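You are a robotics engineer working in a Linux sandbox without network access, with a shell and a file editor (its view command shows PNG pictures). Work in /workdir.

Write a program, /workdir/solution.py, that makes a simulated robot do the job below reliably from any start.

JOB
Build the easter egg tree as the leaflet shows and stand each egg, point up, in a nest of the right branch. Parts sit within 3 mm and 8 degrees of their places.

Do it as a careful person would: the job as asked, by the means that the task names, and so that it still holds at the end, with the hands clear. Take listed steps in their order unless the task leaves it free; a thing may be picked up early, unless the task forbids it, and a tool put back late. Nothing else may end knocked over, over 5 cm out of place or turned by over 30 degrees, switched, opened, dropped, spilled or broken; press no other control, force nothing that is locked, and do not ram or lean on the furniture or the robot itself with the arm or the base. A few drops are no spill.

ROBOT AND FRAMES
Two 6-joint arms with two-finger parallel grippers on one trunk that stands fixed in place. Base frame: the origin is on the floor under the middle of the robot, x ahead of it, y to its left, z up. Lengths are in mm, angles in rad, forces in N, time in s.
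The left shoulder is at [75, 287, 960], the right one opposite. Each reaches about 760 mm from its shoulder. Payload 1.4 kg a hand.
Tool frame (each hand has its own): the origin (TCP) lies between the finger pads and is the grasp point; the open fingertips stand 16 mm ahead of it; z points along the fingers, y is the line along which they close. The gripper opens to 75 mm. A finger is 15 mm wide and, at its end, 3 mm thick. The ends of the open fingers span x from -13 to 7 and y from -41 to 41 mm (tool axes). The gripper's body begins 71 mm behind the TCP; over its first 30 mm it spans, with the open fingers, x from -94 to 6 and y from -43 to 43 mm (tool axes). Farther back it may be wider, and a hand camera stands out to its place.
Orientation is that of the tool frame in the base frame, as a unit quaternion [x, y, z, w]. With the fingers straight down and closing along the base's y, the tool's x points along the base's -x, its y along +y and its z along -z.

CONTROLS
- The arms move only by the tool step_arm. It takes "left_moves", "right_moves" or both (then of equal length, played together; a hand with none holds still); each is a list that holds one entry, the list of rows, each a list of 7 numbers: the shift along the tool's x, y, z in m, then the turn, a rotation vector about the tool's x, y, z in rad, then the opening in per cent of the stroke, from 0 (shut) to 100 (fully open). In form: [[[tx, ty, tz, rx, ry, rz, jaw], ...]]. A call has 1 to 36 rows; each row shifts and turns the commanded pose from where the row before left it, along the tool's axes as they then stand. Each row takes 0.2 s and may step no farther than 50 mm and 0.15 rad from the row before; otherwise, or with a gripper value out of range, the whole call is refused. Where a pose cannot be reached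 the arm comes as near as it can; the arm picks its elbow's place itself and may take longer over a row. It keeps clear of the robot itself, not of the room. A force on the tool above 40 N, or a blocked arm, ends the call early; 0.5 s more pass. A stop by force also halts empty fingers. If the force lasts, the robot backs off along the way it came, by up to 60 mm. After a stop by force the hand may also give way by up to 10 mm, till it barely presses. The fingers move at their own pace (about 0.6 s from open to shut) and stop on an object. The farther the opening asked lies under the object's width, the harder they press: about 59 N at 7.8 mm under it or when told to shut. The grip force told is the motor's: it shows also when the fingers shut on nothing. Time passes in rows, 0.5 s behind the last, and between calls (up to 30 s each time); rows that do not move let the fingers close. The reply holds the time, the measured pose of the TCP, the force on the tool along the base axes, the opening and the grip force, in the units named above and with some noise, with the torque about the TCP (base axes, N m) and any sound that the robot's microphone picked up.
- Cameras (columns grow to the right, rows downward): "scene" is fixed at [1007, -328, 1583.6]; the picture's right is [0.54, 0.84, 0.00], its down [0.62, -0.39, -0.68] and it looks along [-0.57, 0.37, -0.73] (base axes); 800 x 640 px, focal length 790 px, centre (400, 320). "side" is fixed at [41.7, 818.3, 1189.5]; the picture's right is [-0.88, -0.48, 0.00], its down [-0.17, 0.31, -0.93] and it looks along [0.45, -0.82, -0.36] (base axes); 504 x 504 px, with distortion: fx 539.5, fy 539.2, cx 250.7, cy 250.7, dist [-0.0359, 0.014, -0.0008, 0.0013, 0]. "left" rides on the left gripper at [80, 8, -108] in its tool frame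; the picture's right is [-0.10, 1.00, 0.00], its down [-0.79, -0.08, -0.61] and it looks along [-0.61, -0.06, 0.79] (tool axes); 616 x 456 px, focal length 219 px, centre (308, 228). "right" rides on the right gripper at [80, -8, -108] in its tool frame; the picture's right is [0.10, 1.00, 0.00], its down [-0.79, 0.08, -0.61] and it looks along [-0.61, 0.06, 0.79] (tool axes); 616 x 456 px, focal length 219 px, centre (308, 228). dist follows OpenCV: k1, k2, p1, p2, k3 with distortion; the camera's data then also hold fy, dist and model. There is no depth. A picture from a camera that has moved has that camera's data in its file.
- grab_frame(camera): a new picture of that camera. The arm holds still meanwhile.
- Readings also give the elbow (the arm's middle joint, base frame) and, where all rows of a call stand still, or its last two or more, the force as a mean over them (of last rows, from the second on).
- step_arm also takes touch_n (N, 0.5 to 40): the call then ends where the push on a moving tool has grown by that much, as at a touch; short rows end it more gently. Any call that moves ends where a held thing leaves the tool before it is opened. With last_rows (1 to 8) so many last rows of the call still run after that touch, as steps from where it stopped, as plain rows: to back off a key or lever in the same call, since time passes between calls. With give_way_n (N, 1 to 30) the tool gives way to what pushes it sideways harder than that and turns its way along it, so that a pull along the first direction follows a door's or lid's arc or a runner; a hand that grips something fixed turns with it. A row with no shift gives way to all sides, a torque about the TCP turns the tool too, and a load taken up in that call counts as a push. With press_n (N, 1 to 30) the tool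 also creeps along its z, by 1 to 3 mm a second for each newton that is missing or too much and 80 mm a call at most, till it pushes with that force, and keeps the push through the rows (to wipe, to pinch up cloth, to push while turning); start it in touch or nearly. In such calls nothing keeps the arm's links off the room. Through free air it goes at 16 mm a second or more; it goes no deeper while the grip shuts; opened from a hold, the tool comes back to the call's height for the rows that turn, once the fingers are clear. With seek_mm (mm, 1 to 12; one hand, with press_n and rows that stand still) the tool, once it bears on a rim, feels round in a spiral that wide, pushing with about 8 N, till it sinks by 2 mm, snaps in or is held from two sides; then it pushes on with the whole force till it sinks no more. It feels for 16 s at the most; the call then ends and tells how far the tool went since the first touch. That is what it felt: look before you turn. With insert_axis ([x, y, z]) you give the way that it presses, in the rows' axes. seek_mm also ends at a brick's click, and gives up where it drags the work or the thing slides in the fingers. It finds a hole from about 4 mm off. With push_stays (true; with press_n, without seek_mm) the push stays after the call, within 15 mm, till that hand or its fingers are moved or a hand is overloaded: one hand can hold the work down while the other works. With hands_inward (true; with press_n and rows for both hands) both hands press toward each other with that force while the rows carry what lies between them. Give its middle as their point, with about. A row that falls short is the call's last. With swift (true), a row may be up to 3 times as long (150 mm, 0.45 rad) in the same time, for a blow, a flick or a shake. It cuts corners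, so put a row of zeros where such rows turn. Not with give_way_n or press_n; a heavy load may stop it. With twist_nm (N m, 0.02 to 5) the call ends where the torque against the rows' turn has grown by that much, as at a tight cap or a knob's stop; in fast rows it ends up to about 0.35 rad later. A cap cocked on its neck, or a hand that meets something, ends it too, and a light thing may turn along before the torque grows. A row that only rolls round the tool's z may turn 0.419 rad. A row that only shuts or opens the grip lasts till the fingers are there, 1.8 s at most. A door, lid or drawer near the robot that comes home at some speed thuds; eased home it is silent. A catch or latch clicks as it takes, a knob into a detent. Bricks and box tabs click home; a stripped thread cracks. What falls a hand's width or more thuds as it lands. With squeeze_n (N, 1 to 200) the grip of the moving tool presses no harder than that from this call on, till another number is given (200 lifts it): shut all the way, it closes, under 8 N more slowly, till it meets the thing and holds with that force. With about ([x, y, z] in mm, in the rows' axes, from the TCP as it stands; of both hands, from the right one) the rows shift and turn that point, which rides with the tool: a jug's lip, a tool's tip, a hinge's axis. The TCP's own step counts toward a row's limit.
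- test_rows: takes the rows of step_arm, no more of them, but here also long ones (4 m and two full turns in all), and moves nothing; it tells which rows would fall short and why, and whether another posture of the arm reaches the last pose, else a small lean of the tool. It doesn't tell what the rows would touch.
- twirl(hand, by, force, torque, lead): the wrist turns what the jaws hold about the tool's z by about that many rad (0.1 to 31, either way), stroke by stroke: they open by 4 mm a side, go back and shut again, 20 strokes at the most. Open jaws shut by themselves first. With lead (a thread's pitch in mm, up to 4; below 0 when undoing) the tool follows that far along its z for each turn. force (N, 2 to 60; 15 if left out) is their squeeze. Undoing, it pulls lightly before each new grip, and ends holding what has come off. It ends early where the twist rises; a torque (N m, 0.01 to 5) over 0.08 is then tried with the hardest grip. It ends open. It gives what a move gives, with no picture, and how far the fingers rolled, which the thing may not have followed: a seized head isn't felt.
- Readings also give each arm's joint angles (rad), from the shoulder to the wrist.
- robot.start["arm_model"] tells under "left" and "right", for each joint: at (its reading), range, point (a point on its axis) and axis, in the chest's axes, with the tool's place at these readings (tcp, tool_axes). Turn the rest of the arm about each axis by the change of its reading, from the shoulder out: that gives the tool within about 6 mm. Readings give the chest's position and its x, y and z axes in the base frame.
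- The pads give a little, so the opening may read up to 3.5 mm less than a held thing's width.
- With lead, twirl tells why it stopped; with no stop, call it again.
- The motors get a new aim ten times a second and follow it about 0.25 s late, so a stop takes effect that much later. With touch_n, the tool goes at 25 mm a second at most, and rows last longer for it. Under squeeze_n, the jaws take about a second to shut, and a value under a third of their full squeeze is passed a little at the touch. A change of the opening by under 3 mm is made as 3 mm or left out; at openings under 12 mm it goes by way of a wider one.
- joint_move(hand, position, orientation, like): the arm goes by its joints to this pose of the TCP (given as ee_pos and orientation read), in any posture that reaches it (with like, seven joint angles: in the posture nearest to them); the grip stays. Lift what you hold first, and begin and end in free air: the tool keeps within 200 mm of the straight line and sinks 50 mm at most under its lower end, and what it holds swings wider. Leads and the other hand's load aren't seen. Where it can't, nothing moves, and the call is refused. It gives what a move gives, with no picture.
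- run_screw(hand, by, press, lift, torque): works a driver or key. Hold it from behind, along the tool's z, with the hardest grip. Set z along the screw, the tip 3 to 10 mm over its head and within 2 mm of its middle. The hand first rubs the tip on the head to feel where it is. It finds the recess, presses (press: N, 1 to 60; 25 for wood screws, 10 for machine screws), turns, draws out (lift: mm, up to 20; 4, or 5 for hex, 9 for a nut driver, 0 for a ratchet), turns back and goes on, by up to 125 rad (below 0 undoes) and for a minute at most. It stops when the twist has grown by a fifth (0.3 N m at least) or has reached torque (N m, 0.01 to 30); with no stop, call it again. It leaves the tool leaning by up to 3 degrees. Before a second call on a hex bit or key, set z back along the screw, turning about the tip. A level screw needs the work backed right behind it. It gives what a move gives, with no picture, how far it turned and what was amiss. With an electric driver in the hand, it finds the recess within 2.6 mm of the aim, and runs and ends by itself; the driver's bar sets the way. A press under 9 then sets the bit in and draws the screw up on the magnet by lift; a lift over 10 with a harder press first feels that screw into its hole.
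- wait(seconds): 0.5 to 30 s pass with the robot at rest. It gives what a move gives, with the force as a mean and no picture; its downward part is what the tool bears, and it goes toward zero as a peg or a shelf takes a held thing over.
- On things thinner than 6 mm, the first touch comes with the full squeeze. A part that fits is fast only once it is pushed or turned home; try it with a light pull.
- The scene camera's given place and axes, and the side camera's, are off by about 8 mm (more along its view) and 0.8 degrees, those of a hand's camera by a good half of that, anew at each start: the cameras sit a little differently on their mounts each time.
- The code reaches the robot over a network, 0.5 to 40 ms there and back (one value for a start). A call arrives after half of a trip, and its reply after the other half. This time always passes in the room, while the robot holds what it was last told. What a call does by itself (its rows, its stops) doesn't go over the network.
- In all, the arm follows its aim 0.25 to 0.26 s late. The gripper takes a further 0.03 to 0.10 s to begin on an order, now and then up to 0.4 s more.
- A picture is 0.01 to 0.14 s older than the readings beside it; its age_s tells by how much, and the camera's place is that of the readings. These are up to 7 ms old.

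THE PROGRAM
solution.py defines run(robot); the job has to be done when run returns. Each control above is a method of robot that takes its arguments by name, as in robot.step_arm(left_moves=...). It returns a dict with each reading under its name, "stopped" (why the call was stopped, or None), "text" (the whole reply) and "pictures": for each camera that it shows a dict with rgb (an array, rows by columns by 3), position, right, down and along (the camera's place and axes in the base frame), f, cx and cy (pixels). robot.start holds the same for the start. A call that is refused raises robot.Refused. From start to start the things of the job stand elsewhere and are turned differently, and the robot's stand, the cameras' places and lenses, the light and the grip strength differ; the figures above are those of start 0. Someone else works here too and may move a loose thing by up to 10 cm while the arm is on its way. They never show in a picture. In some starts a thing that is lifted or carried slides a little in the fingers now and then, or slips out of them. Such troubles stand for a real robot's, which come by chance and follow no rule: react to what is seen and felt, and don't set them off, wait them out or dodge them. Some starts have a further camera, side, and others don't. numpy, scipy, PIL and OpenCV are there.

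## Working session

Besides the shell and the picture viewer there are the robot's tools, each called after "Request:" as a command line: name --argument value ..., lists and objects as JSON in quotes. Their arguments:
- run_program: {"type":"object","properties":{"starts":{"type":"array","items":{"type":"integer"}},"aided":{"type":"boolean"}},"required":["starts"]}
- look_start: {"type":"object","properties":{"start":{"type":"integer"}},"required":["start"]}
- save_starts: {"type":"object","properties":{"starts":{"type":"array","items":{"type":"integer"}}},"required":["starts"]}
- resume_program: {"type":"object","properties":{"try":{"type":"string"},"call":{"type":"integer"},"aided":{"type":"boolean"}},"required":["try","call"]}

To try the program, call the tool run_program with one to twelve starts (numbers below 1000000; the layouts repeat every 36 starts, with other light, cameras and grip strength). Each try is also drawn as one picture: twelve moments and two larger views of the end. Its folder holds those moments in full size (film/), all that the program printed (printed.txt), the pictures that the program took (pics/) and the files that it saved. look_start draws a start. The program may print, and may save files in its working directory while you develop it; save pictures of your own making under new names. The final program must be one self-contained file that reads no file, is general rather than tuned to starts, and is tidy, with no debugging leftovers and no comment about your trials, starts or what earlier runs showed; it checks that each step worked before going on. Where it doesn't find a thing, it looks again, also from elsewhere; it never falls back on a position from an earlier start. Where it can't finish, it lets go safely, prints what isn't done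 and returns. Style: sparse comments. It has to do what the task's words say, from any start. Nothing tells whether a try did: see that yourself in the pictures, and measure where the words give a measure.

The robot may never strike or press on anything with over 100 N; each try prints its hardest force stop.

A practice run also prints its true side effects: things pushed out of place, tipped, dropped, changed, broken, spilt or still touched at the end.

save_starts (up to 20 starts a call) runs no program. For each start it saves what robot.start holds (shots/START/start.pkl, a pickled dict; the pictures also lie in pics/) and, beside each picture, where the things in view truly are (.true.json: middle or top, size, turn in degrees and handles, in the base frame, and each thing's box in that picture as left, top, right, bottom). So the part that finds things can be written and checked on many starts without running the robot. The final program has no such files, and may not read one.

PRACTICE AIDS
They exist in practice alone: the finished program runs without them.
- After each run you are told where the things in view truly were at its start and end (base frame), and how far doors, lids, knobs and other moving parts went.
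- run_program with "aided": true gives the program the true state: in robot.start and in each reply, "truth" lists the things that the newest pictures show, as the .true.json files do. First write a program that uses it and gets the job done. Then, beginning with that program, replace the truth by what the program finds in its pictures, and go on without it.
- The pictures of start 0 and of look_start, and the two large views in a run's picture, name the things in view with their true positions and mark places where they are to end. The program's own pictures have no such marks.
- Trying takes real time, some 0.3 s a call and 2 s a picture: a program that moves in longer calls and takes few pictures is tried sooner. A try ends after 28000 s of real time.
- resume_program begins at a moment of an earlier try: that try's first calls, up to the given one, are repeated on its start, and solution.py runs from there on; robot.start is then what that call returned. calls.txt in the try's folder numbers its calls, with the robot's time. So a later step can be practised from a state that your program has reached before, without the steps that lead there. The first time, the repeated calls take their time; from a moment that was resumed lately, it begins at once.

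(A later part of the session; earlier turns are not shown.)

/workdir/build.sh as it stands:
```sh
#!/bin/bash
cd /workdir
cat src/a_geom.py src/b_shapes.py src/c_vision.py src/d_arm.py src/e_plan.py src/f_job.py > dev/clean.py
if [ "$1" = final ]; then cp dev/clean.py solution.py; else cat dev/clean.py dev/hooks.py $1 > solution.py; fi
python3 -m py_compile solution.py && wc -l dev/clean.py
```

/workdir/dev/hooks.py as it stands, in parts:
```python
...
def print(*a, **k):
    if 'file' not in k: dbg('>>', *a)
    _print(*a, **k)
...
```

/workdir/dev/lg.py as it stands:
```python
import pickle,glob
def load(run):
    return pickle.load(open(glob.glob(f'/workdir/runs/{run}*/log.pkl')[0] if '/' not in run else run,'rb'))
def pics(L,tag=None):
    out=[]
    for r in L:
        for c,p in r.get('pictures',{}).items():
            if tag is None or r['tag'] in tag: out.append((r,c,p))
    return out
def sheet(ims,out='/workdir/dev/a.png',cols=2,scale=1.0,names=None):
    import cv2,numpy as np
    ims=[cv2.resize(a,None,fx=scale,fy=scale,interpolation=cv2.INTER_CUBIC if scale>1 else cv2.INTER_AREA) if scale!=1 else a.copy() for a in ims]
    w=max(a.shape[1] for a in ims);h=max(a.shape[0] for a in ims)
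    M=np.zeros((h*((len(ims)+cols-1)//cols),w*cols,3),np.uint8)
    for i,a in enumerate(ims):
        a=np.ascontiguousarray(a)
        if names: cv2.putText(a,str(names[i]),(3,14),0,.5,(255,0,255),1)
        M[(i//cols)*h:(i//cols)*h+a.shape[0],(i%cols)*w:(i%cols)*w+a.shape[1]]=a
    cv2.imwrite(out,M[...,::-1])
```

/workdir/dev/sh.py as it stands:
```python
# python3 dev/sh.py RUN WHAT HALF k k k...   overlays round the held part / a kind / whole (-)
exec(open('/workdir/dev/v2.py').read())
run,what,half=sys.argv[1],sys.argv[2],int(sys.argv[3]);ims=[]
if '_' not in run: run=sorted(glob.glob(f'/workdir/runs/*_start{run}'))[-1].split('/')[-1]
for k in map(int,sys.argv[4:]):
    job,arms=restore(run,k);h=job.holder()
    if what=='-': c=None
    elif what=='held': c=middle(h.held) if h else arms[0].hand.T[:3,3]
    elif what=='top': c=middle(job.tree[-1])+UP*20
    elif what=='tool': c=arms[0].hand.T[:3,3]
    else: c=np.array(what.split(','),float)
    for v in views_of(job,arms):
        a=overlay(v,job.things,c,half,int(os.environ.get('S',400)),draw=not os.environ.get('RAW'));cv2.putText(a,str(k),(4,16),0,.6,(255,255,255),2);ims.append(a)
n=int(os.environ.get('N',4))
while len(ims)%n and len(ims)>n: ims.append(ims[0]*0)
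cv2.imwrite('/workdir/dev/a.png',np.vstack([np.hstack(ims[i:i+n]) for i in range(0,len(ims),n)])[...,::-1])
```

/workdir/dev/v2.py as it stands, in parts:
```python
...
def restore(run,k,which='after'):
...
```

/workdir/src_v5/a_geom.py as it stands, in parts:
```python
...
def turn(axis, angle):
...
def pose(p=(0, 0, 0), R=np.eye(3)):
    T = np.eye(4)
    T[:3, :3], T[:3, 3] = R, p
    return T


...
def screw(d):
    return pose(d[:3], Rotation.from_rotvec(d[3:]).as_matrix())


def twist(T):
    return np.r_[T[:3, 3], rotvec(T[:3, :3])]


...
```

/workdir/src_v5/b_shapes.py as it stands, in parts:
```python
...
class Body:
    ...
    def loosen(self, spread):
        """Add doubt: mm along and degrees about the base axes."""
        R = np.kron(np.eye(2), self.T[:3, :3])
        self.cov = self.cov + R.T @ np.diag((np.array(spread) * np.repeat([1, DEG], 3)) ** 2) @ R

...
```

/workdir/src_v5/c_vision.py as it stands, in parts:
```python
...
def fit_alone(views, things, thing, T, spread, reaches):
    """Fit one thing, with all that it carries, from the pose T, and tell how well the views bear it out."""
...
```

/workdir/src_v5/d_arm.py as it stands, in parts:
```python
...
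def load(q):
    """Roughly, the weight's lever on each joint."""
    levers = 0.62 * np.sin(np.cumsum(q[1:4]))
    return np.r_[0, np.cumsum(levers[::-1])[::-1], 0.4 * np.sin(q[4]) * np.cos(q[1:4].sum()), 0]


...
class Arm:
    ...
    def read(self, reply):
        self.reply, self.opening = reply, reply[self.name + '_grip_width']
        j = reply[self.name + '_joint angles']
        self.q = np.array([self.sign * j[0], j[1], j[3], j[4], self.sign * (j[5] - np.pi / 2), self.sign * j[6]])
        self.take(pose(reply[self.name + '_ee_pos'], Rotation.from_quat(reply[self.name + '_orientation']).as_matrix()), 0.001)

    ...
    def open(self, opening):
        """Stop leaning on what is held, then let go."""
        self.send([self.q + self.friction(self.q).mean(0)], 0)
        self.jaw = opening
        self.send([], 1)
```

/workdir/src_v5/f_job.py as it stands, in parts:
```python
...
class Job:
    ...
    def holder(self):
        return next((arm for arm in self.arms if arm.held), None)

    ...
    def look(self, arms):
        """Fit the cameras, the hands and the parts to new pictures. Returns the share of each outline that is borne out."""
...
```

```bash
cd /workdir; cat dev/z4.py; grep -E "PUT|FORGET|>>|REPLY|plan|INSPECT|OVERLOOK|RELIEVE|SHED|STUDY" runs/014_start122/log.txt | cut -c1-170 | sed -n 14,60p; python3 -c "
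import pickle,glob
s=pickle.load(open(sorted(glob.glob('shots/*/start.pkl'))[0],'rb'))
for n in ('left','right'):
    m=s['arm_model'][n]
    js=m['joints'] if 'joints' in m else m
    print([j['range'] for j in js] if isinstance(js,list) else m.keys())
"
```

```text
# costs at the far blue nest, by tilt
exec(open('/workdir/dev/dry.py').read().split("if __name__")[0])
for st in map(int,sys.argv[1:]):
    LOG=[];rb=Mock(st);j=Dry(rb);j.survey()
    while j.next_step()[0]!='blue egg':
        k,s=j.next_step();p=j.loose(k)[0];p.put(s.at(),np.ones(6));s.seat(p);j.tree.append(p);j.sites[p]=s
    egg=j.loose('blue egg')[0];site=max(j.nests(['middle branch'],[]),key=lambda s:s.at()[0,3]);rate=j.rater(egg,site.supports);pk=j.rater(egg,[])
    for arm in j.arms:
        out=[]
        for fam in grasps('blue egg',egg.T,72):
            g=fam[0];t=np.arcsin(g.T[2,0])/DEG
            if t>-30: continue
            c,w=min((rate(arm,site.at(w)@g.T,52,site.lift),w) for w in range(72))
            if c<99:
                q=arm.joints(site.at(w)@g.T,0,1);pc=min(pk(arm,e.T@h.T,60,HOVER) for h in fam for e in j.loose('blue egg'))
                out.append('t%.0f c%.1f q2 %.2f ld%.2f pick %.0f'%(t,c,q[2],load(q)[1],pc))
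        sys.stdout.write('%d %s %s: %s\n'%(st,site.at()[:2,3],arm.name,' | '.join(out)))
[290 449s] PUT short branch on trunk piece [ 0.4 -0.  -0.1] lean 0.2 hd -0.1 holds True | tree leans [0.1 0.1 0.2 0.2 0.1]
[290 449s] FORGET bird [ 442.7 -357.4  752. ] lean 0.1 hd 0.4
[292 456s] plan 0.1s bird [ 441.3 -357.   752. ] lean 0.0 hd 1.9 cost 1.4 right to trunk piece [540.5 -36.6 915.6] tilt -40 rough 0
[331 508s] PUT bird on trunk piece [-0.4  0.4  0.2] lean 1.2 hd 0.3 holds True | tree leans [0.1 0.1 0.2 0.1 0.1 0.1]
[331 508s] plan 4.1s red egg [ 541.2 -211.9  752. ] lean 0.0 hd -5.3 cost 6.2 right to board [ 446.3 -202.2  752. ] tilt -20 rough 0
[353 547s] PUT red egg on board [-3.3 -2.1  0. ] lean 0.8 hd -0.6 holds True | tree leans [1.  0.  0.2 0.2 0.2 0.1 0.2]
[353 547s] plan 0.3s red egg [ 442.7 -204.3  752. ] lean 0.8 hd -0.3 cost 2.6 left to long branch [540.1  72.6 817.3] tilt -40 rough 0
[384 600s] PUT red egg on long branch [-0.3  0.2  0.5] lean 0.1 hd -105.5 holds True | tree leans [0.6 1.  0.2 0.7 0.3 1.1 0.6]
[384 600s] plan 0.5s red egg [ 621.7 -211.1  752. ] lean 0.0 hd -3.1 cost 3.6 right to long branch [ 541.3 -146.7  819. ] tilt -30 rough 0
[412 640s] RELIEVE left
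[418 643s] PUT red egg on long branch [-0.2 -0.3  0.1] lean 2.1 hd -0.2 holds True | tree leans [0.5 0.7 0.9 0.1 0.7 0.1 1.  0.8]
[418 643s] plan 24.5s blue egg [ 541.7 -287.   752. ] lean 0.0 hd -4.8 cost 19.0 right to board [ 400.6 -147.6  752. ] tilt -10 rough 0
[433 691s] PUT blue egg on board [-5.4  1.4  0.1] lean 0.9 hd -0.4 holds False | tree leans [2.1 1.2 1.  1.8 1.3 2.  2.7 1.1 1.2]
[433 691s] plan 29.1s blue egg [ 395.8 -146.2  752.1] lean 0.9 hd -0.0 cost 29.1 left to middle branch [627.3 -35.8 861.8] tilt -70 rough 0
[433 691s] plan 18.7s blue egg [ 622.4 -286.9  752. ] lean 0.1 hd -4.8 cost 34.1 right to board [ 401.9 -257.6  752. ] tilt -30 rough 0
[433 691s] plan 26.7s blue egg [ 395.8 -146.2  752.1] lean 0.9 hd -0.0 cost 29.1 left to middle branch [627.3 -35.8 861.8] tilt -70 rough 0
[454 778s] REPLY step_arm stopped in row 4 (left hand): the force on the tool passed its limit at 40 N (the readings are from after the stop); the commanded pose is now t
[456 780s] >> the left arm cannot reach
[464 800s] >> the blue egg is held awkwardly
[477 817s] FORGET blue egg [ 395.1 -279.   778.9] lean 104.1 hd 61.9
[477 817s] FORGET yellow egg [ 622.2 -361.6  752. ] lean 0.0 hd -2.7
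[477 817s] PUT blue egg on board [  6.4 -13.5   8.2] lean 29.9 hd 64.9 holds False | tree leans [1.5 0.6 1.8 0.1 0.9 1.3 1.5 0.7 0.6]
[481 830s] plan 22.6s blue egg [ 469.1 -289.6  752. ] lean 0.0 hd -6.1 cost 19.8 right to board [ 401.5 -257.7  752. ] tilt -10 rough 0
[485 867s] >> the blue egg is turned otherwise than it seemed
[489 876s] STUDY blue egg [ 465.1 -310.4  779. ] lean 104.5 hd 63.4
[489 876s] plan 17.6s blue egg [ 465.1 -310.4  779. ] lean 104.5 hd 63.4 cost 23.1 right to board [ 517.1 -256.5  779. ] tilt 75 rough 0
[512 928s] PUT blue egg on board [-15.2   3.7  58.5] lean 151.5 hd 154.5 holds False | tree leans [1.2 0.2 1.8 0.4 1.2 0.5 0.4 0.2 0.3]
[516 938s] STUDY blue egg [ 504.2 -258.7  779.1] lean 104.9 hd -178.1
[516 938s] plan 19.9s blue egg [ 504.2 -258.7  779.1] lean 104.9 hd -178.1 cost 18.2 right to board [ 402.  -367.5  752. ] tilt 48 rough 0
[540 1007s] PUT blue egg on board [-8.7 -6.1 -1.1] lean 2.9 hd 89.6 holds False | tree leans [1.5 1.1 1.5 0.6 1.7 0.9 1.3 1.1 1.1]
[540 1007s] plan 24.1s blue egg [ 393.1 -374.5  750.9] lean 2.9 hd 89.9 cost 17.7 right to board [ 401.1 -258.3  752. ] tilt -10 rough 0
[565 1064s] PUT blue egg on board [-8.3 -1.   0. ] lean 0.5 hd -0.8 holds False | tree leans [1.  0.2 2.4 1.1 2.4 1.9 2.  0.2 0.2]
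[565 1064s] plan 19.6s blue egg [ 392.6 -259.2  752. ] lean 0.5 hd -0.4 cost 17.1 right to board [398.6  71.9 752. ] tilt -10 rough 0
[588 1114s] PUT blue egg on board [-13.   -3.5  -0. ] lean 2.0 hd -0.7 holds False | tree leans [1.2 0.7 2.1 0.8 1.2 0.9 1.4 0.6 0.7]
[588 1114s] plan 8.4s blue egg [385.4  68.8 752. ] lean 2.0 hd -0.2 cost 11.0 left to middle branch [624.6 -31.  863.9] tilt -70 rough 0
[627 1187s] PUT blue egg on middle branch [ 0.3 -0.6  1.3] lean 0.2 hd 69.6 holds True | tree leans [0.8 1.9 3.5 8.5 8.5 9.6 7.9 1.8 2. ]
[627 1187s] plan 0.8s blue egg [ 621.7 -287.   752. ] lean 0.1 hd -4.6 cost 0.9 right to middle branch [458.  -40.3 877.8] tilt -30 rough 0
[678 1261s] RELIEVE left
[684 1264s] PUT blue egg on middle branch [ 1.5 -0.3 -0.2] lean 1.1 hd 0.4 holds True | tree leans [1.3 0.2 2.3 0.2 0.3 0.5 1.  0.2 0.5 0.4]
[684 1264s] plan 0.5s yellow egg [ 542.  -361.8  752.1] lean 0.1 hd 0.4 cost 3.7 right to short branch [535.6  20.9 908.8] tilt -50 rough 0
[726 1340s] >> the yellow egg has turned in the fingers
dict_keys(['at', 'range', 'point', 'axis', 'slides', 'tcp', 'tool_axes'])
dict_keys(['at', 'range', 'point', 'axis', 'slides', 'tcp', 'tool_axes'])
```

```bash
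cd /workdir; export OMP_NUM_THREADS=1; python3 -c "
import pickle,glob
s=pickle.load(open(sorted(glob.glob('shots/*/start.pkl'))[0],'rb'))
for n in ('left','right'):
    print(s['arm_model'][n]['range'])
"; ./build.sh; timeout 500 python3 dev/z4.py 14 4 18 2>&1 | cut -c1-400; cat dev/dry.py
```

```text
[[-2.58309, 3.01942], [-1.53589, 2.05949], [0.0, 0.0], [0.03491, 3.05433], [-1.53589, 1.53589], [0.03491, 3.10669], [-2.05949, 2.05949]]
[[-2.58309, 3.01942], [-1.53589, 2.05949], [0.0, 0.0], [0.03491, 3.05433], [-1.53589, 1.53589], [0.03491, 3.10669], [-2.05949, 2.05949]]
2005 dev/clean.py
14 [625. -40.] left: t-90 c7.8 q2 0.79 ld1.75 pick inf | t-85 c7.9 q2 0.73 ld1.75 pick inf | t-80 c13.0 q2 0.83 ld1.70 pick inf | t-75 c14.1 q2 0.67 ld1.69 pick inf
14 [625. -40.] right: t-90 c7.8 q2 1.00 ld1.69 pick inf | t-85 c6.9 q2 0.91 ld1.66 pick inf | t-80 c6.8 q2 0.67 ld1.61 pick inf | t-75 c11.1 q2 0.84 ld1.58 pick inf | t-70 c12.7 q2 0.65 ld1.56 pick inf
4 [625.  60.] left: t-90 c8.3 q2 1.03 ld1.68 pick inf | t-85 c7.0 q2 0.89 ld1.63 pick inf | t-80 c10.3 q2 0.60 ld1.57 pick inf | t-75 c10.9 q2 0.83 ld1.55 pick inf | t-70 c12.9 q2 0.64 ld1.53 pick inf
4 [625.  60.] right: t-90 c8.3 q2 0.69 ld1.77 pick inf | t-85 c9.4 q2 0.63 ld1.77 pick inf | t-80 c13.5 q2 0.75 ld1.72 pick inf | t-75 c22.0 q2 0.56 ld1.72 pick inf
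18 [625. 110.] left: t-90 c13.7 q2 1.20 ld1.62 pick inf | t-85 c12.5 q2 1.09 ld1.58 pick inf | t-80 c10.9 q2 0.90 ld1.51 pick inf | t-75 c11.0 q2 0.71 ld1.47 pick inf
18 [625. 110.] right: t-90 c16.0 q2 0.61 ld1.78 pick inf | t-85 c19.7 q2 0.55 ld1.79 pick inf
# kinematic dry run with perfect sight
import sys,os,pickle,json,glob,time
os.makedirs('/tmp/dry%d'%os.getpid(),exist_ok=True);os.chdir('/tmp/dry%d'%os.getpid())
exec(compile(open('/workdir/dev/clean.py').read(),'/workdir/dev/clean.py','exec'))
np.set_printoptions(precision=1,suppress=True,linewidth=200)
def kind_of(n): return n.replace(' easter','').replace('pale work ','').replace('egg tree ','').replace('wooden ','')
def true_pose(o):
    k=kind_of(o['name']);c=np.array(o['centre'])
    if o['tilt']<5: return upright([c[0],c[1],752],0 if k=='board' else (o['yaw']+90*(k=='bird'))*DEG)
    R=turn(2,o['yaw']*DEG)@(turn(1,np.pi/2)@turn(2,.3) if k!='bird' else turn(0,99*DEG))
    if k=='trunk piece' and c[1]>-200 and c[0]<400 and R[0,2]>0: R=turn(2,np.pi)@R
    P=np.concatenate([s.points for s in SHAPES[k]])@R.T
    if FLIP: R=turn(2,FLIP*DEG)@R;P=P@turn(2,FLIP*DEG).T
    t=c-(P.min(0)+P.max(0))/2;t[2]=(740 if c[2]<760 else 752)-P[:,2].min()
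    return pose(t,R)
class Mock:
    class Refused(Exception): pass
    def __init__(s,st):
        s.start=pickle.load(open(f'/workdir/shots/{st}/start.pkl','rb'));tr={}
        for f in glob.glob(f'/workdir/shots/{st}/pics/*.true.json'):
            for o in json.load(open(f))['things']: tr[tuple(o['centre'])]=o
        s.tr=list(tr.values());s.t=0;s.calls=0;s.pics=0
class Dry(Job):
    def survey(s):
        for o in s.robot.tr:
            k=kind_of(o['name'])
            if k=='board': s.board.local=true_pose(o)
            elif k in SHAPES: s.parts.append(Thing(k,true_pose(o),np.ones(6)))
        f=s.loose('foot')[0];s.tree=[f,Thing('peg',upright(f.T[:3,3]),np.ones(6),f)];s.parts.append(s.tree[1])
        for a in s.arms: a.follow([a.home]);a.doubt*=0.01
    def look(s,arms):
        s.robot.pics+=len(arms);return {t:1 for t in s.things}
    def plan(s,part,site,f):
        m=Job.plan(s,part,site,f);m.goal=site;return m
    def review(s,*a):
        s.parts+=GONE;GONE.clear();s.leads=[]
    def forget(s,p):
        T=p.T;Job.forget(s,p);p.local=T;GONE.append(p)
    def pick(s,part,m,site,least):
        W[0]=m.grasp.width
        if VERB or m.cost>12: LOG.append('%s %s c%.0f%s t%.0f%s'%(part.kind.split()[0],m.arm.name[0],m.cost,'*'*(m.site is not m.goal),np.arcsin(m.grasp.T[2,0])/DEG,' rough'*m.grasp.rough))
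        N[0]+=1
        Job.pick(s,part,m,site,least)
    def relieve(s):
        a=s.steadier
        if a: LOG.append('PAIR' if not s.wants_steadying(s.sites[s.tree[-1]]) else 'SINGLE')
        Job.relieve(s)
    def watch(s,arm,t,*a,**k):
        o=Job.watch(s,arm,t,*a,**k);d=np.linalg.norm(arm.eye.T[:3,3]-t)
        if not o or d>300: LOG.append('watch %s %.0f'%(o,d))
        return o
def fit_spin(*a): pass
Job.views=[]
Dry.search=lambda s,*a:None
FLIP=float(os.environ.get('FLIP',0));GONE=[];W=[0];N=[0];VERB=os.environ.get('V')
def send(s,aims,rest,**o):
    n=0
    for aim in aims:
        w=twist(inv(forward(s.q))@forward(aim));n+=int(max(np.linalg.norm(w[:3])/48,np.linalg.norm(w[3:])/.145))+1
        s.q=np.clip(s.q,aim-s.friction(aim)[1],aim-s.friction(aim)[0])
    s.robot.t+=.2*(n+rest)+.5;s.robot.calls+=1
    s.opening=s.jaw if s.jaw else W[0];s.predict()
Arm.send=send
def print(*a):
    if 'placed' not in a: LOG.append('!'+' '.join(map(str,a)))
    if sum(l[0]=='!' for l in LOG)>2: raise KeyError('many')
if __name__=='__main__':
  for st in map(int,sys.argv[1:]):
    LOG=[];GONE.clear();N[0]=0;t0=time.time();rb=Mock(st);j=Dry(rb)
    try: j.build();j.withdraw()
    except (Mishap,KeyError) as e: LOG.append('FAIL '+str(e))
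    sys.stdout.write('%d: picks %d sim %.0fs pics %d cpu %.0fs | %s\n'%(st,N[0],rb.t,rb.pics,time.time()-t0,' | '.join(LOG)));sys.stdout.flush()
```

```bash
cd /workdir; export OMP_NUM_THREADS=1; cat dev/x7.py; python3 dev/x7.py '014_*' 2>&1 | cut -c1-200 | head -70
```

```text
# after each egg PUT: true tilt of branch and egg, egg's offset along the branch (outward +)
exec(open('/workdir/dev/u1.py').read().split("if __name__")[0])
import re,glob
for r in sorted(glob.glob('/workdir/runs/%s'%sys.argv[1])):
    run=r.split('/')[-1];SN,TR=load(run);out=[]
    for l in open(r+'/log.txt'):
        m=re.search(r'look#(\d+)',l)
        if m: k=int(m[1])
        m=re.search(r'PUT (\w+) egg on (\w+ branch)',l)
        if m:
            s=[]
            for kk in (k-1,k,k+1):
                if kk>=len(SN) or 'after' not in SN[kk]: continue
                p=SN[kk]['after']['pic'];tr=(TR.get(p) or [])+(TR.get(p-1) or [])
                b=[o for o in tr if kind_of(o['name'])==m[2]]
                st=SN[k]['after'];W=worlds(st)
                if not b: continue
                b=b[0];e=[o for o in tr if kind_of(o['name'])==m[1]+' egg' and o['centre'][2]>815 and np.linalg.norm((np.array(o['centre'])-b['centre'])[:2])<140]
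                a=[i for i,x in enumerate(SN[k-1]['after']['arms']) if x['held'] is not None]
                if not e or not a: continue
                h=SN[k-1]['after']['arms'][a[0]]['held'];e=min(e,key=lambda o:np.linalg.norm(o['centre']-worlds(SN[k-1]['after'])[h][:3,3]))
                d=np.array(e['centre'])-b['centre'];t=b['tilt']*DEG
                s.append('b%d e%d r%.1f'%(b['tilt'],e['tilt'],np.hypot(*d[:2])*np.cos(t)-d[2]*np.sin(t)-REACH[m[2]]))
            out.append(m[1][0]+' '+' > '.join(s))
    if out: print(run[-2:]);[print('    ',' || '.join(out[i:i+2])) for i in range(0,len(out),2)]
09
     r b0 e3 r0.0 > b1 e5 r-0.4 > b1 e5 r-0.4 || r b1 e5 r-0.5 > b0 e0 r2.0 > b0 e0 r2.0
     b b0 e1 r1.0 > b0 e1 r0.0 > b0 e1 r0.0 || b 
10
     r b0 e0 r0.0 > b1 e1 r0.6 > b1 e1 r-0.4 || r 
     b b3 e2 r-3.2 > b3 e2 r-1.1 > b3 e2 r-2.1 || b 
     y b3 e1 r-2.2 > b8 e8 r0.1 > b8 e8 r0.1 || y b2 e1 r0.1 > b0 e0 r1.2 > b0 e0 r1.2
12
     r b0 e3 r1.0 > b1 e3 r0.6 > b1 e3 r0.6 || r 
     b b3 e1 r0.8 > b11 e2 r-5.6 > b8 e2 r-2.4 || b b0 e2 r1.1 > b0 e0 r2.1 > b0 e0 r2.1
     y b4 e4 r0.4 > b8 e8 r0.1 > b8 e8 r0.1 || y b0 e2 r0.2 > b0 e0 r-0.9 > b0 e0 r-0.9
16
     r b5 e15 r-0.8 > b6 e15 r-1.1 > b6 e15 r-1.1 || r 
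     r b2 e6 r0.2 > b0 e0 r-1.0 > b0 e0 r-1.0 || r b1 e2 r-1.1 > b0 e0 r0.4 > b0 e0 r0.4
     b b0 e3 r1.1 > b0 e2 r0.1 > b0 e2 r-0.9 || b 
     y b3 e0 r-1.2 > b8 e8 r-0.9 > b8 e8 r-0.9 || y b0 e2 r-0.9 > b0 e0 r-1.9 > b0 e0 r-1.9
17
     r b0 e3 r3.0 > b1 e2 r-2.4 > b0 e2 r-1.0 || r 
     b b0 e2 r1.1 > b1 e2 r-0.4 > b1 e2 r-0.4 || b 
     y b0 e1 r-1.0 > b6 e7 r-0.3 > b6 e7 r-0.3 || y b0 e2 r0.0 > b0 e0 r-1.0 > b0 e0 r-1.0
19
     r b0 e2 r1.0 > b1 e2 r-1.4 > b1 e2 r-1.4 || r 
     b b0 e4 r2.0 > b3 e3 r-2.2 > b2 e3 r-1.8 || b 
     y b0 e1 r1.0 > b8 e8 r2.2 > b8 e8 r2.2 || y b3 e2 r-0.2 > b0 e0 r1.0 > b0 e0 r1.0
22
     r b1 e2 r-1.4 > b1 e2 r-0.4 > b0 e2 r0.0 || r 
     b b5 e2 r-2.7 > b9 e1 r-4.9 > b8 e1 r-4.5 || b 
23
     r b0 e0 r2.0 > b1 e0 r-0.4 > b1 e0 r-0.4 || r 
     b b1 e2 r-1.4 > b2 e2 r0.2 > b2 e2 r0.2 || b b0 e2 r-1.0 > b0 e0 r-1.0 > b0 e0 r-1.0
     y b0 e1 r-1.0 > b8 e8 r-0.9 > b8 e8 r-0.9 || y b1 e0 r0.6 > b0 e0 r1.1 > b0 e0 r1.1
26
     r b0 e2 r2.0 > b0 e2 r2.0 > b0 e2 r2.0 || r 
     b b5 e1 r-3.9 > b6 e2 r-4.1 > b7 e2 r-3.4 || b 
     y b1 e1 r-1.4 > b8 e8 r-0.9 > b8 e8 r-0.9 || y b0 e1 r1.1 > b0 e0 r1.1 > b0 e0 r1.1
35
     r b0 e1 r1.0 > b2 e1 r0.2 > b1 e1 r0.6 || r 
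     b b0 e2 r-3.9 > b7 e2 r-4.4 > b7 e2 r-4.4 || b 
     y b11 e1 r-6.0 > b8 e21 r6.1 > b8 e21 r6.1
43
     r b3 e2 r-1.2 > b4 e2 r-1.6 > b4 e2 r-1.6 || r 
     b b0 e0 r2.0 > b0 e1 r0.1 > b0 e1 r0.1 || b 
     y b0 e1 r1.1 > b8 e8 r1.0 > b8 e8 r1.0 || y b3 e2 r-1.5 > b0 e0 r1.0 > b0 e0 r1.0
```

```bash
cd /workdir; export OMP_NUM_THREADS=1; awk '/plan .*red egg/{n++} n==1' runs/014_start116/log.txt | grep -vE "hit|line" | cut -c1-200 | head -40; cat dev/w5.py; cat dev/z5.py
```

```text
[308 474s] plan 5.0s red egg [ 508.5 -207.9  752. ] lean 0.0 hd -6.0 cost 6.7 right to board [ 458.6 -200.3  752. ] tilt -20 rough 0
[309 485s] travel 0.6s right err [ 1.4 -0.7  1.7]
[310 485s] look#93 r 2.7mm 0.4deg m0.66  0.5s
[310 485s] search 0.0s missing [] 
[312 488s] look#94 r 1.6mm 0.2deg m0.60  0.6s
[312 488s] search 0.0s missing [] 
[314 490s] look#95 r 1.7mm 0.1deg m0.57  0.5s
[314 490s] search 0.0s missing [] 
[316 493s] look#96 r 1.4mm 0.0deg m0.59  0.5s
[316 493s] search 0.0s missing [] 
[318 495s] look#97 r 1.4mm 0.1deg m0.64  0.4s
[318 495s] search 0.0s missing [] 
[320 500s]   grip r (20,) 40.9 17.1
[321 500s] look#98 r 1.3mm 0.1deg m0.61 held [ 0.9 -0.6 -0.2] [0.8 0.5 0. ]  0.4s
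[323 506s] travel 0.1s right err [-0.4 -0.4 -1.8]
[324 506s] look#99 r 1.8mm 0.1deg m0.65 held [ 0.7  1.  -0.1] [ 0.6 -1.   0.1] re:89/91 0.5s
[324 506s]   tilt red egg share 0.90 q 1.44 [-0.  0. -0.] lean 0.0 hd -0.0 0.2s
[324 506s] search 0.0s missing [] 
[326 508s] look#100 r 1.0mm 0.0deg m0.59 held [-0.4 -0.5 -0. ] [0.1 0.6 0.3] re:73/97 0.4s
[328 510s]   open r (50.9,) 50.8
[330 512s] look#101 r 0.6mm 0.2deg m0.64  0.4s
[330 512s]   tilt red egg share 0.91 q 1.52 [ 0.4 -0.4 -0. ] lean 0.9 hd -0.2 0.1s
[330 512s] search 0.0s missing [] 
[330 512s] PUT red egg on board [-3.5 -3.1 -0. ] lean 0.9 hd -2.4 holds True | tree leans [0.3 0.8 1.3 0.6 0.8 1.2 1.2]
# RUN a b kind...: est vs truth (bbox centres) for kinds
exec(open('/workdir/dev/u1.py').read().split("if __name__")[0])
import glob
run=sys.argv[1] if '_' in sys.argv[1] else sorted(glob.glob('/workdir/runs/*_start'+sys.argv[1]))[-1].split('/')[-1]
SN,TR=load(run)
for k in range(*map(int,sys.argv[2].split(':'))):
    st=SN[k]['after'];W=worlds(st);B=st['bodies'];tr=(TR.get(st['pic']) or [])+((TR.get(st['pic']-1) or []) if len(SN[k]['arms'])==2 else [])
    f=[i for i,b in enumerate(B) if b[0]=='foot'][0];tf=true_of(tr,'foot',W[f][:3,3]);off=(np.array(tf['centre'])-apply(W[f],UP*18)) if tf else np.zeros(3)*np.nan
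    o=[]
    for i,b in enumerate(B):
        if any(b[0].startswith(x) for x in sys.argv[3:]):
            c=bbc(b[0],W[i]);t=true_of(tr,b[0],c+np.nan_to_num(off))
            if t: o.append('%s%s est%s l%.0f h%.0f true%s l%s y%s'%(b[0][:3],'*' if b[3] is not None and b[3]>=len(B)-2 else '',c+off,lean(W[i])/DEG,heading(W[i])/DEG,np.array(t['centre']).astype(int),int(t['tilt']),int(t['yaw'])))
    print(k,' | '.join(o))
# replay chosen looks with the present code: RUN k... ; prints estimate against truth for held / loose eggs
exec(open('/workdir/dev/v2.py').read())
_u=open('/workdir/dev/u1.py').read().split("if __name__")[0];_g={};exec(_u,_g)
run=sorted(glob.glob(f'/workdir/runs/*_start{sys.argv[1]}'))[-1].split('/')[-1];TR=pickle.load(open(rundir(run)+'/truth.pkl','rb'))
for k in map(int,sys.argv[2:]):
    job,arms=restore(run,k,'before');h=job.holder();t0=time.time();msg=''
    try:
        if h: job.track(arms,1.5)
        else: job.look(arms);job.review()
    except Mishap as e: msg=str(e)
    tr=[o for p in range(job.robot.call-len(arms)+1,job.robot.call+1) for o in TR.get(p) or []];out=[]
    off=np.median([_g['bbc'](p.kind,p.T)-t['centre'] for p in job.parts if p.kind!='peg' and (t:=_g['true_of'](tr,p.kind,_g['bbc'](p.kind,p.T)))],0)
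    for p in job.parts:
        if (h and p is h.held) or p.kind in EGGS and lean(p.T)>.15:
            c=_g['bbc'](p.kind,p.T)-off;t=_g['true_of'](tr,p.kind,c)
            if t: out.append('%s err %s lean %.0f/%s yaw %.0f/%s'%(p.kind,c-t['centre'],lean(p.T)/DEG,t['tilt'],np.arctan2(p.T[1,2],p.T[0,2])/DEG,t['yaw']))
    print(k,' | '.join(out),msg,job.missing(),'%.1fs'%(time.time()-t0))
```

```bash
cd /workdir; export OMP_NUM_THREADS=1; awk '/plan .*red egg/{n++} n==2' runs/014_start116/log.txt | grep -vE "hit|line|search" | cut -c1-200 | head -40; python3 dev/w5.py 116 102:114 red | cut -c1-220
```

```text
[330 512s] plan 0.4s red egg [ 455.  -202.9  752. ] lean 0.9 hd -0.2 cost 2.9 left to long branch [498.   76.9 817.8] tilt -50 rough 0
[332 526s] travel 1.8s left err [ 0.1  1.6 -2.6]
[333 526s] look#102 l 2.1mm 0.0deg m0.53 fo:84/49 0.4s
[335 528s]   tipping short branch [-0.1 -0.1 -0. ]
[335 528s] look#103 l 0.3mm 0.1deg m0.50 sb:44/57 fo:75/31 0.6s
[335 528s]   tilt red egg share 0.93 q 1.09 [-9.2  4.8  3.6] lean 24.4 hd -2.9 0.3s
[337 531s] look#104 l 0.8mm 0.2deg m0.51 fo:71/42 0.3s
[339 534s] look#105 l 0.7mm 0.2deg m0.46 fo:67/30 0.3s
[341 536s] look#106 l 0.3mm 0.1deg m0.50 fo:65/29 0.3s
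[342 539s]   grip l (20,) 39.9 16.2
[343 539s] look#107 l 0.5mm 0.1deg m0.50 held [-0.1 -0.1 -0.1] [ 0.4 -0.1  0.2] re:57/56 fo:65/40 ye:24/58 0.3s
[345 549s] travel 0.8s left err [-2.9 -0.  -5. ]
[346 555s] watch 0.8s right True eye-target [-215.6 -131.8   69.9]
[348 555s] look#108 l 2.5mm 0.6deg m0.57 r 4.5mm 0.5deg m0.51 held [ 0.8 -0.3 -0.7] [-0.  1. -0.] re:121/64 tp:21/38 0.6s
[348 555s]   slid red egg share 0.61 by -0.0
[348 555s]   tilt red egg share 0.63 q 0.87 [-0.  0.  0.] lean 0.0 hd -0.0 0.4s
[351 557s] look#109 l 0.8mm 0.1deg m0.48 r 0.5mm 0.0deg m0.56 held [-0.1 -0.1  0. ] [-0.1  0.1 -0.2] re:85/54 be:18/56 fo:209/56 0.7s
[351 557s]   slid red egg share 0.54 by -0.0
[351 557s]   tilt red egg share 0.53 q 0.72 [-0. -0.  0.] lean 0.0 hd 0.0 0.4s
[351 557s]   wide red egg share 0.80 [3.4 0.  0.8] [ -0.6 -10.7   0.9]
[356 566s] look#110 l 0.8mm 0.2deg m0.59 r 1.0mm 0.1deg m0.60 held [ 0.1 -0.   0.1] [-0.2 -0.6 -0.7] re:82/74 ha:156/56 0.6s
[356 566s]   slid red egg share 0.77 by -0.0
[360 570s] look#111 l 0.7mm 0.1deg m0.58 r 0.5mm 0.1deg m0.62 held [-0.2  0.1  0.1] [ 0.  -0.1 -0.1] re:84/71 0.9s
[360 570s]   slid red egg share 0.73 by -0.0
[363 573s] look#112 l 0.5mm 0.2deg m0.57 r 0.4mm 0.1deg m0.58 held [-0.2  0.  -0. ] [-0.1 -0.1 -0.1] re:85/75 ha:157/59 0.8s
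[366 576s] look#113 l 0.3mm 0.1deg m0.63 r 0.3mm 0.0deg m0.52 held [ 0.1 -0.  -0.1] [-0.1 -0.1 -0.2] re:79/75 be:18/56 ha:158/59 0.6s
[366 576s]   slid red egg share 0.76 by -0.0
[369 579s] look#114 l 0.4mm 0.2deg m0.61 r 0.3mm 0.0deg m0.55 held [-0.   0.  -0.1] [-0.1 -0.1 -0.4] re:81/74 be:18/50 ha:159/58 0.7s
[369 579s]   slid red egg share 0.76 by -0.0
[369 579s] PUT red egg on long branch [ 0.3 -0.9  2.1] lean 0.3 hd -120.8 holds True | tree leans [3.  5.9 5.8 6.  5.3 6.2 4.4]
102 red est[ 443.2 -210.7  782.7] l1 h-0 true[ 437 -207  779] l0 y-142 | red est[ 576.4 -212.7  782.6] l0 h-2 true[ 570 -215  779] l0 y-90
103 red est[ 443.6 -210.5  782.6] l1 h-1 true[ 437 -207  779] l0 y-142 | red est[ 576.3 -212.7  782.6] l0 h-2 true[ 570 -215  779] l0 y-90
104 red est[ 444.4 -211.1  783.8] l25 h-2 true[ 437 -207  779] l0 y-142 | red est[ 576.4 -212.8  782.6] l0 h-2 true[ 570 -215  779] l0 y-90
105 red est[ 444.5 -211.2  783.8] l24 h-2 true[ 437 -207  779] l0 y-142 | red est[ 576.3 -212.9  782.6] l0 h-2 true[ 570 -215  779] l0 y-90
106 red est[ 444.6 -211.   783.8] l24 h-2 true[ 437 -207  779] l0 y-142 | red est[ 576.4 -212.8  782.6] l0 h-2 true[ 570 -215  779] l0 y-90
107 red est[ 443.2 -213.1  783.8] l24 h-2 true[ 435 -209  780] l4 y-140 | red est[ 576.3 -212.8  782.6] l0 h-2 true[ 570 -215  779] l0 y-90
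108 red* est[485.7  70.8 868.8] l1 h-26 true[488  74 865] l25 y-161 | red est[ 576.6 -212.8  782.6] l0 h-2 true[ 570 -215  779] l0 y-90
109 red* est[483.6  69.8 855. ] l1 h-27 true[485  73 851] l25 y-162 | red est[ 576.7 -213.   782.6] l0 h-2 true[ 570 -215  779] l0 y-90
110 red* est[486.5  70.9 848.5] l1 h-28 true[489  73 845] l16 y-164 | red est[ 576.8 -213.   782.6] l0 h-2 true[ 570 -215  779] l0 y-90
111 red* est[487.7  70.4 846.4] l0 h-28 true[491  72 842] l15 y-164 | red est[ 576.8 -213.   782.6] l0 h-2 true[ 570 -215  779] l0 y-90
112 red* est[486.   71.5 844.1] l0 h-28 true[489  73 840] l15 y-164 | red est[ 576.8 -213.1  782.6] l0 h-2 true[ 570 -215  779] l0 y-90
113 red* est[487.3  71.5 841.4] l0 h-28 true[490  73 837] l15 y-164 | red est[ 576.7 -213.1  782.6] l0 h-2 true[ 570 -215  779] l0 y-90
```

```bash
cd /workdir; export OMP_NUM_THREADS=1; cat dev/v2.py | head -60; cat > dev/a1.py <<'E'
exec(open('/workdir/dev/v2.py').read())
run='014_start116'
for k in (108,109,110,112):
    job,arms=restore(run,k,'before');egg=job.holder().held
    egg.loosen(np.array([1,1,1.5,1.7,1.7,1.7])*1.5);job.look(arms);T0=egg.T;out=[]
    belly=pose(UP*EGG_BELLY)
    for ang in (0,14,28):
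      for j in range(8 if ang else 1):
        T=T0@belly@screw(np.r_[0,0,0,turn(2,j*np.pi/4)[0]*ang*DEG])@inv(belly)
        f=fit_alone(job.views,job.things,egg,T,(3,3,3,8,8,8),(6,3,1.5));d=twist(inv(T0@belly)@f.T@belly)
        out.append((f.quality,'%d/%d q%.2f s%.2f d%s r%s'%(ang,j,f.quality,f.share,d[:3].round(1),(d[3:]/DEG).round())))
    print(k,out[0][1]);[print('   ',o[1]) for o in sorted(out)[::-1][:4]]
E
python3 dev/a1.py; python3 dev/sh.py 116 held 60 108 109
```

```text
import pickle,json,sys,time,glob,os
for _f in ('a_geom','b_shapes','c_vision','d_arm','e_plan','f_job'): exec(compile(open(f'/workdir/src/{_f}.py').read(),_f,'exec'))
sys.path.insert(0,'/workdir/dev')
from lg import sheet
np.set_printoptions(precision=2,suppress=True,linewidth=200)
def rundir(r): return glob.glob(f'/workdir/runs/{r}')[0]
def picture(run,call,cam):
    f=sorted((x for x in glob.glob(f'{rundir(run)}/pics/*.png') if '/000_' not in x),key=lambda x:int(os.path.basename(x).split('_')[0]))[call-1][:-4];assert cam in f[-6:],f;p=json.load(open(f+'.json'));p['rgb']=cv2.imread(f+'.png')[...,::-1].copy();return p
class Replay:
    class Refused(Exception): pass
    def __init__(s,run,call): s.run,s.call=run,call
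    def grab_frame(s,camera):
        s.call+=1;return {'pictures':{camera:picture(s.run,s.call,camera)}}
_snaps={}
def snaps(run):
    if run not in _snaps: _snaps[run]=pickle.load(open(rundir(run)+'/snaps.pkl','rb'))
    return _snaps[run]
def restore(run,k,which='after'):
    sn=snaps(run)[k];st=sn[which];job=Job.__new__(Job);B=[]
    for kind,local,cov,par in st['bodies']:
        b=Body(local) if kind=='eye' else Thing(kind,local,np.ones(6));b.local,b.cov=local.copy(),cov.copy();B.append(b)
    for b,x in zip(B,st['bodies']): b.parent=B[x[3]] if x[3] is not None else None
    job.board,job.parts,job.tree,job.rings=B[0],B[1:-4],[B[i] for i in st['tree']],list(st['rings']);job.arms=[];job.furnish();job.views=[];job.leads=[];job.sites={B[i]:Site(B[x[0]],x[1],x[2],x[3],[]) for i,x in st.get("sites",{}).items()}
    for i,x in st.get('sites',{}).items():
        if len(x)>4: job.sites[B[i]].place=x[4];job.sites[B[i]].supports=[B[i].parent]
    job.overseer=Body(st.get('overseer',np.eye(4)));job.seen={}
    for b,c in zip(B,st.get('checked',[])): b.checked=c
    for k_,v in st.get('job',{}).items(): setattr(job,k_,v)
    job.robot=Replay(run,sn['before']['pic'] if 'before' in sn else st['pic']-2)
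    for i,d in enumerate(st['arms']):
        a=Arm.__new__(Arm);vars(a).update({k:(v.copy() if hasattr(v,'copy') else v) for k,v in d.items()});a.hand,a.eye=B[-4+i],B[-2+i];a.held=B[d['held']] if d['held'] is not None else None;a.hand.solids=hand_shape(a.opening);a.forearm=Thing('forearm',a.foot@pose(links(a.q)[1],turn(2,a.q[0])@turn(1,a.q[1]+a.q[2]-BEND)),np.ones(6));a.robot=job.robot;job.arms.append(a)
    job.steadier=next((a for a in job.arms if a.name==st.get('steadier')),None)
    return job,[a for n in sn['arms'] for a in job.arms if a.name==n]
def overlay(view,things,centre=None,half=60,size=500,draw=True,gamma=1):
    H,W=view.raw.shape[:2]
    if centre is None: s=size/W*1.0;o=np.zeros(2);wh=(size,int(H*s))
    else: s=size/2/half;o=view.project(np.array(centre,float))-half;wh=(size,size)
    a=cv2.warpAffine(view.raw,np.array([[s,0,-o[0]*s],[0,s,-o[1]*s]]),wh,flags=cv2.INTER_CUBIC if s>1 else cv2.INTER_AREA)
    if gamma!=1: a=np.uint8(255*(a/255.)**gamma)
    if draw:
        m=view.outline(things,things)
        for p in (m.u-o)*s: cv2.circle(a,tuple(map(int,np.round(p*8))),10 if s>2 else 5,(255,0,255) if s<=2 else (0,255,255),-1,cv2.LINE_AA,3)
    return a
def views_of(job,arms):
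    out=[]
    for a in arms:
        p=job.robot.grab_frame(a.name)['pictures'][a.name];v=View(p,a.eye);v.raw=p['rgb'];out.append(v)
    return out
108 0/0 q0.77 s0.65 d[ 0.1 -0.1 -0. ] r[-1. -0. -0.]
    14/2 q0.91 s0.77 d[-0.6  0.3  0. ] r[ -2. -15.  -3.]
    14/3 q0.82 s0.70 d[-0.5  0.1 -0.1] r[ -7. -13.   6.]
    28/0 q0.78 s0.67 d[ 0.3 -0.3  0.3] r[28. -1. -0.]
    28/2 q0.78 s0.63 d[-1.   0.2 -0.3] r[ -3. -30.   1.]
109 0/0 q0.67 s0.61 d[-0.1  0.1 -0.3] r[-2. -1. -2.]
    14/3 q0.87 s0.72 d[-0.5 -0.  -0.9] r[ -9. -18.   2.]
    14/2 q0.82 s0.70 d[-0.4 -0.  -0.7] r[ -4. -18.   0.]
    28/1 q0.71 s0.60 d[-0.8 -1.2 -1.7] r[ 22. -25.   1.]
    28/2 q0.70 s0.56 d[-0.5 -0.2 -0.2] r[ -2. -27.  -2.]
110 0/0 q0.84 s0.78 d[ 0.2  0.3 -0.1] r[ 1. -2. -2.]
    14/3 q0.85 s0.77 d[ 0.1 -0.3 -1.4] r[ -8. -11.   1.]
    14/2 q0.84 s0.71 d[ 0.3  0.3 -0.2] r[ -3. -17.  -1.]
    0/0 q0.84 s0.78 d[ 0.2  0.3 -0.1] r[ 1. -2. -2.]
    28/1 q0.79 s0.67 d[ 0.5  0.3 -1. ] r[ 17. -21.  -1.]
112 0/0 q0.83 s0.75 d[ 0.3 -0.1 -0.9] r[-3. -5.  1.]
    14/3 q1.04 s0.88 d[ 0.5 -0.5 -1.1] r[ -9. -11.   4.]
    14/2 q0.95 s0.83 d[ 1.1  0.6 -1. ] r[ -3. -13.   0.]
    0/0 q0.83 s0.75 d[ 0.3 -0.1 -0.9] r[-3. -5.  1.]
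    28/4 q0.81 s0.64 d[ 0.9  0.1 -1.4] r[-30.   1.   1.]
```

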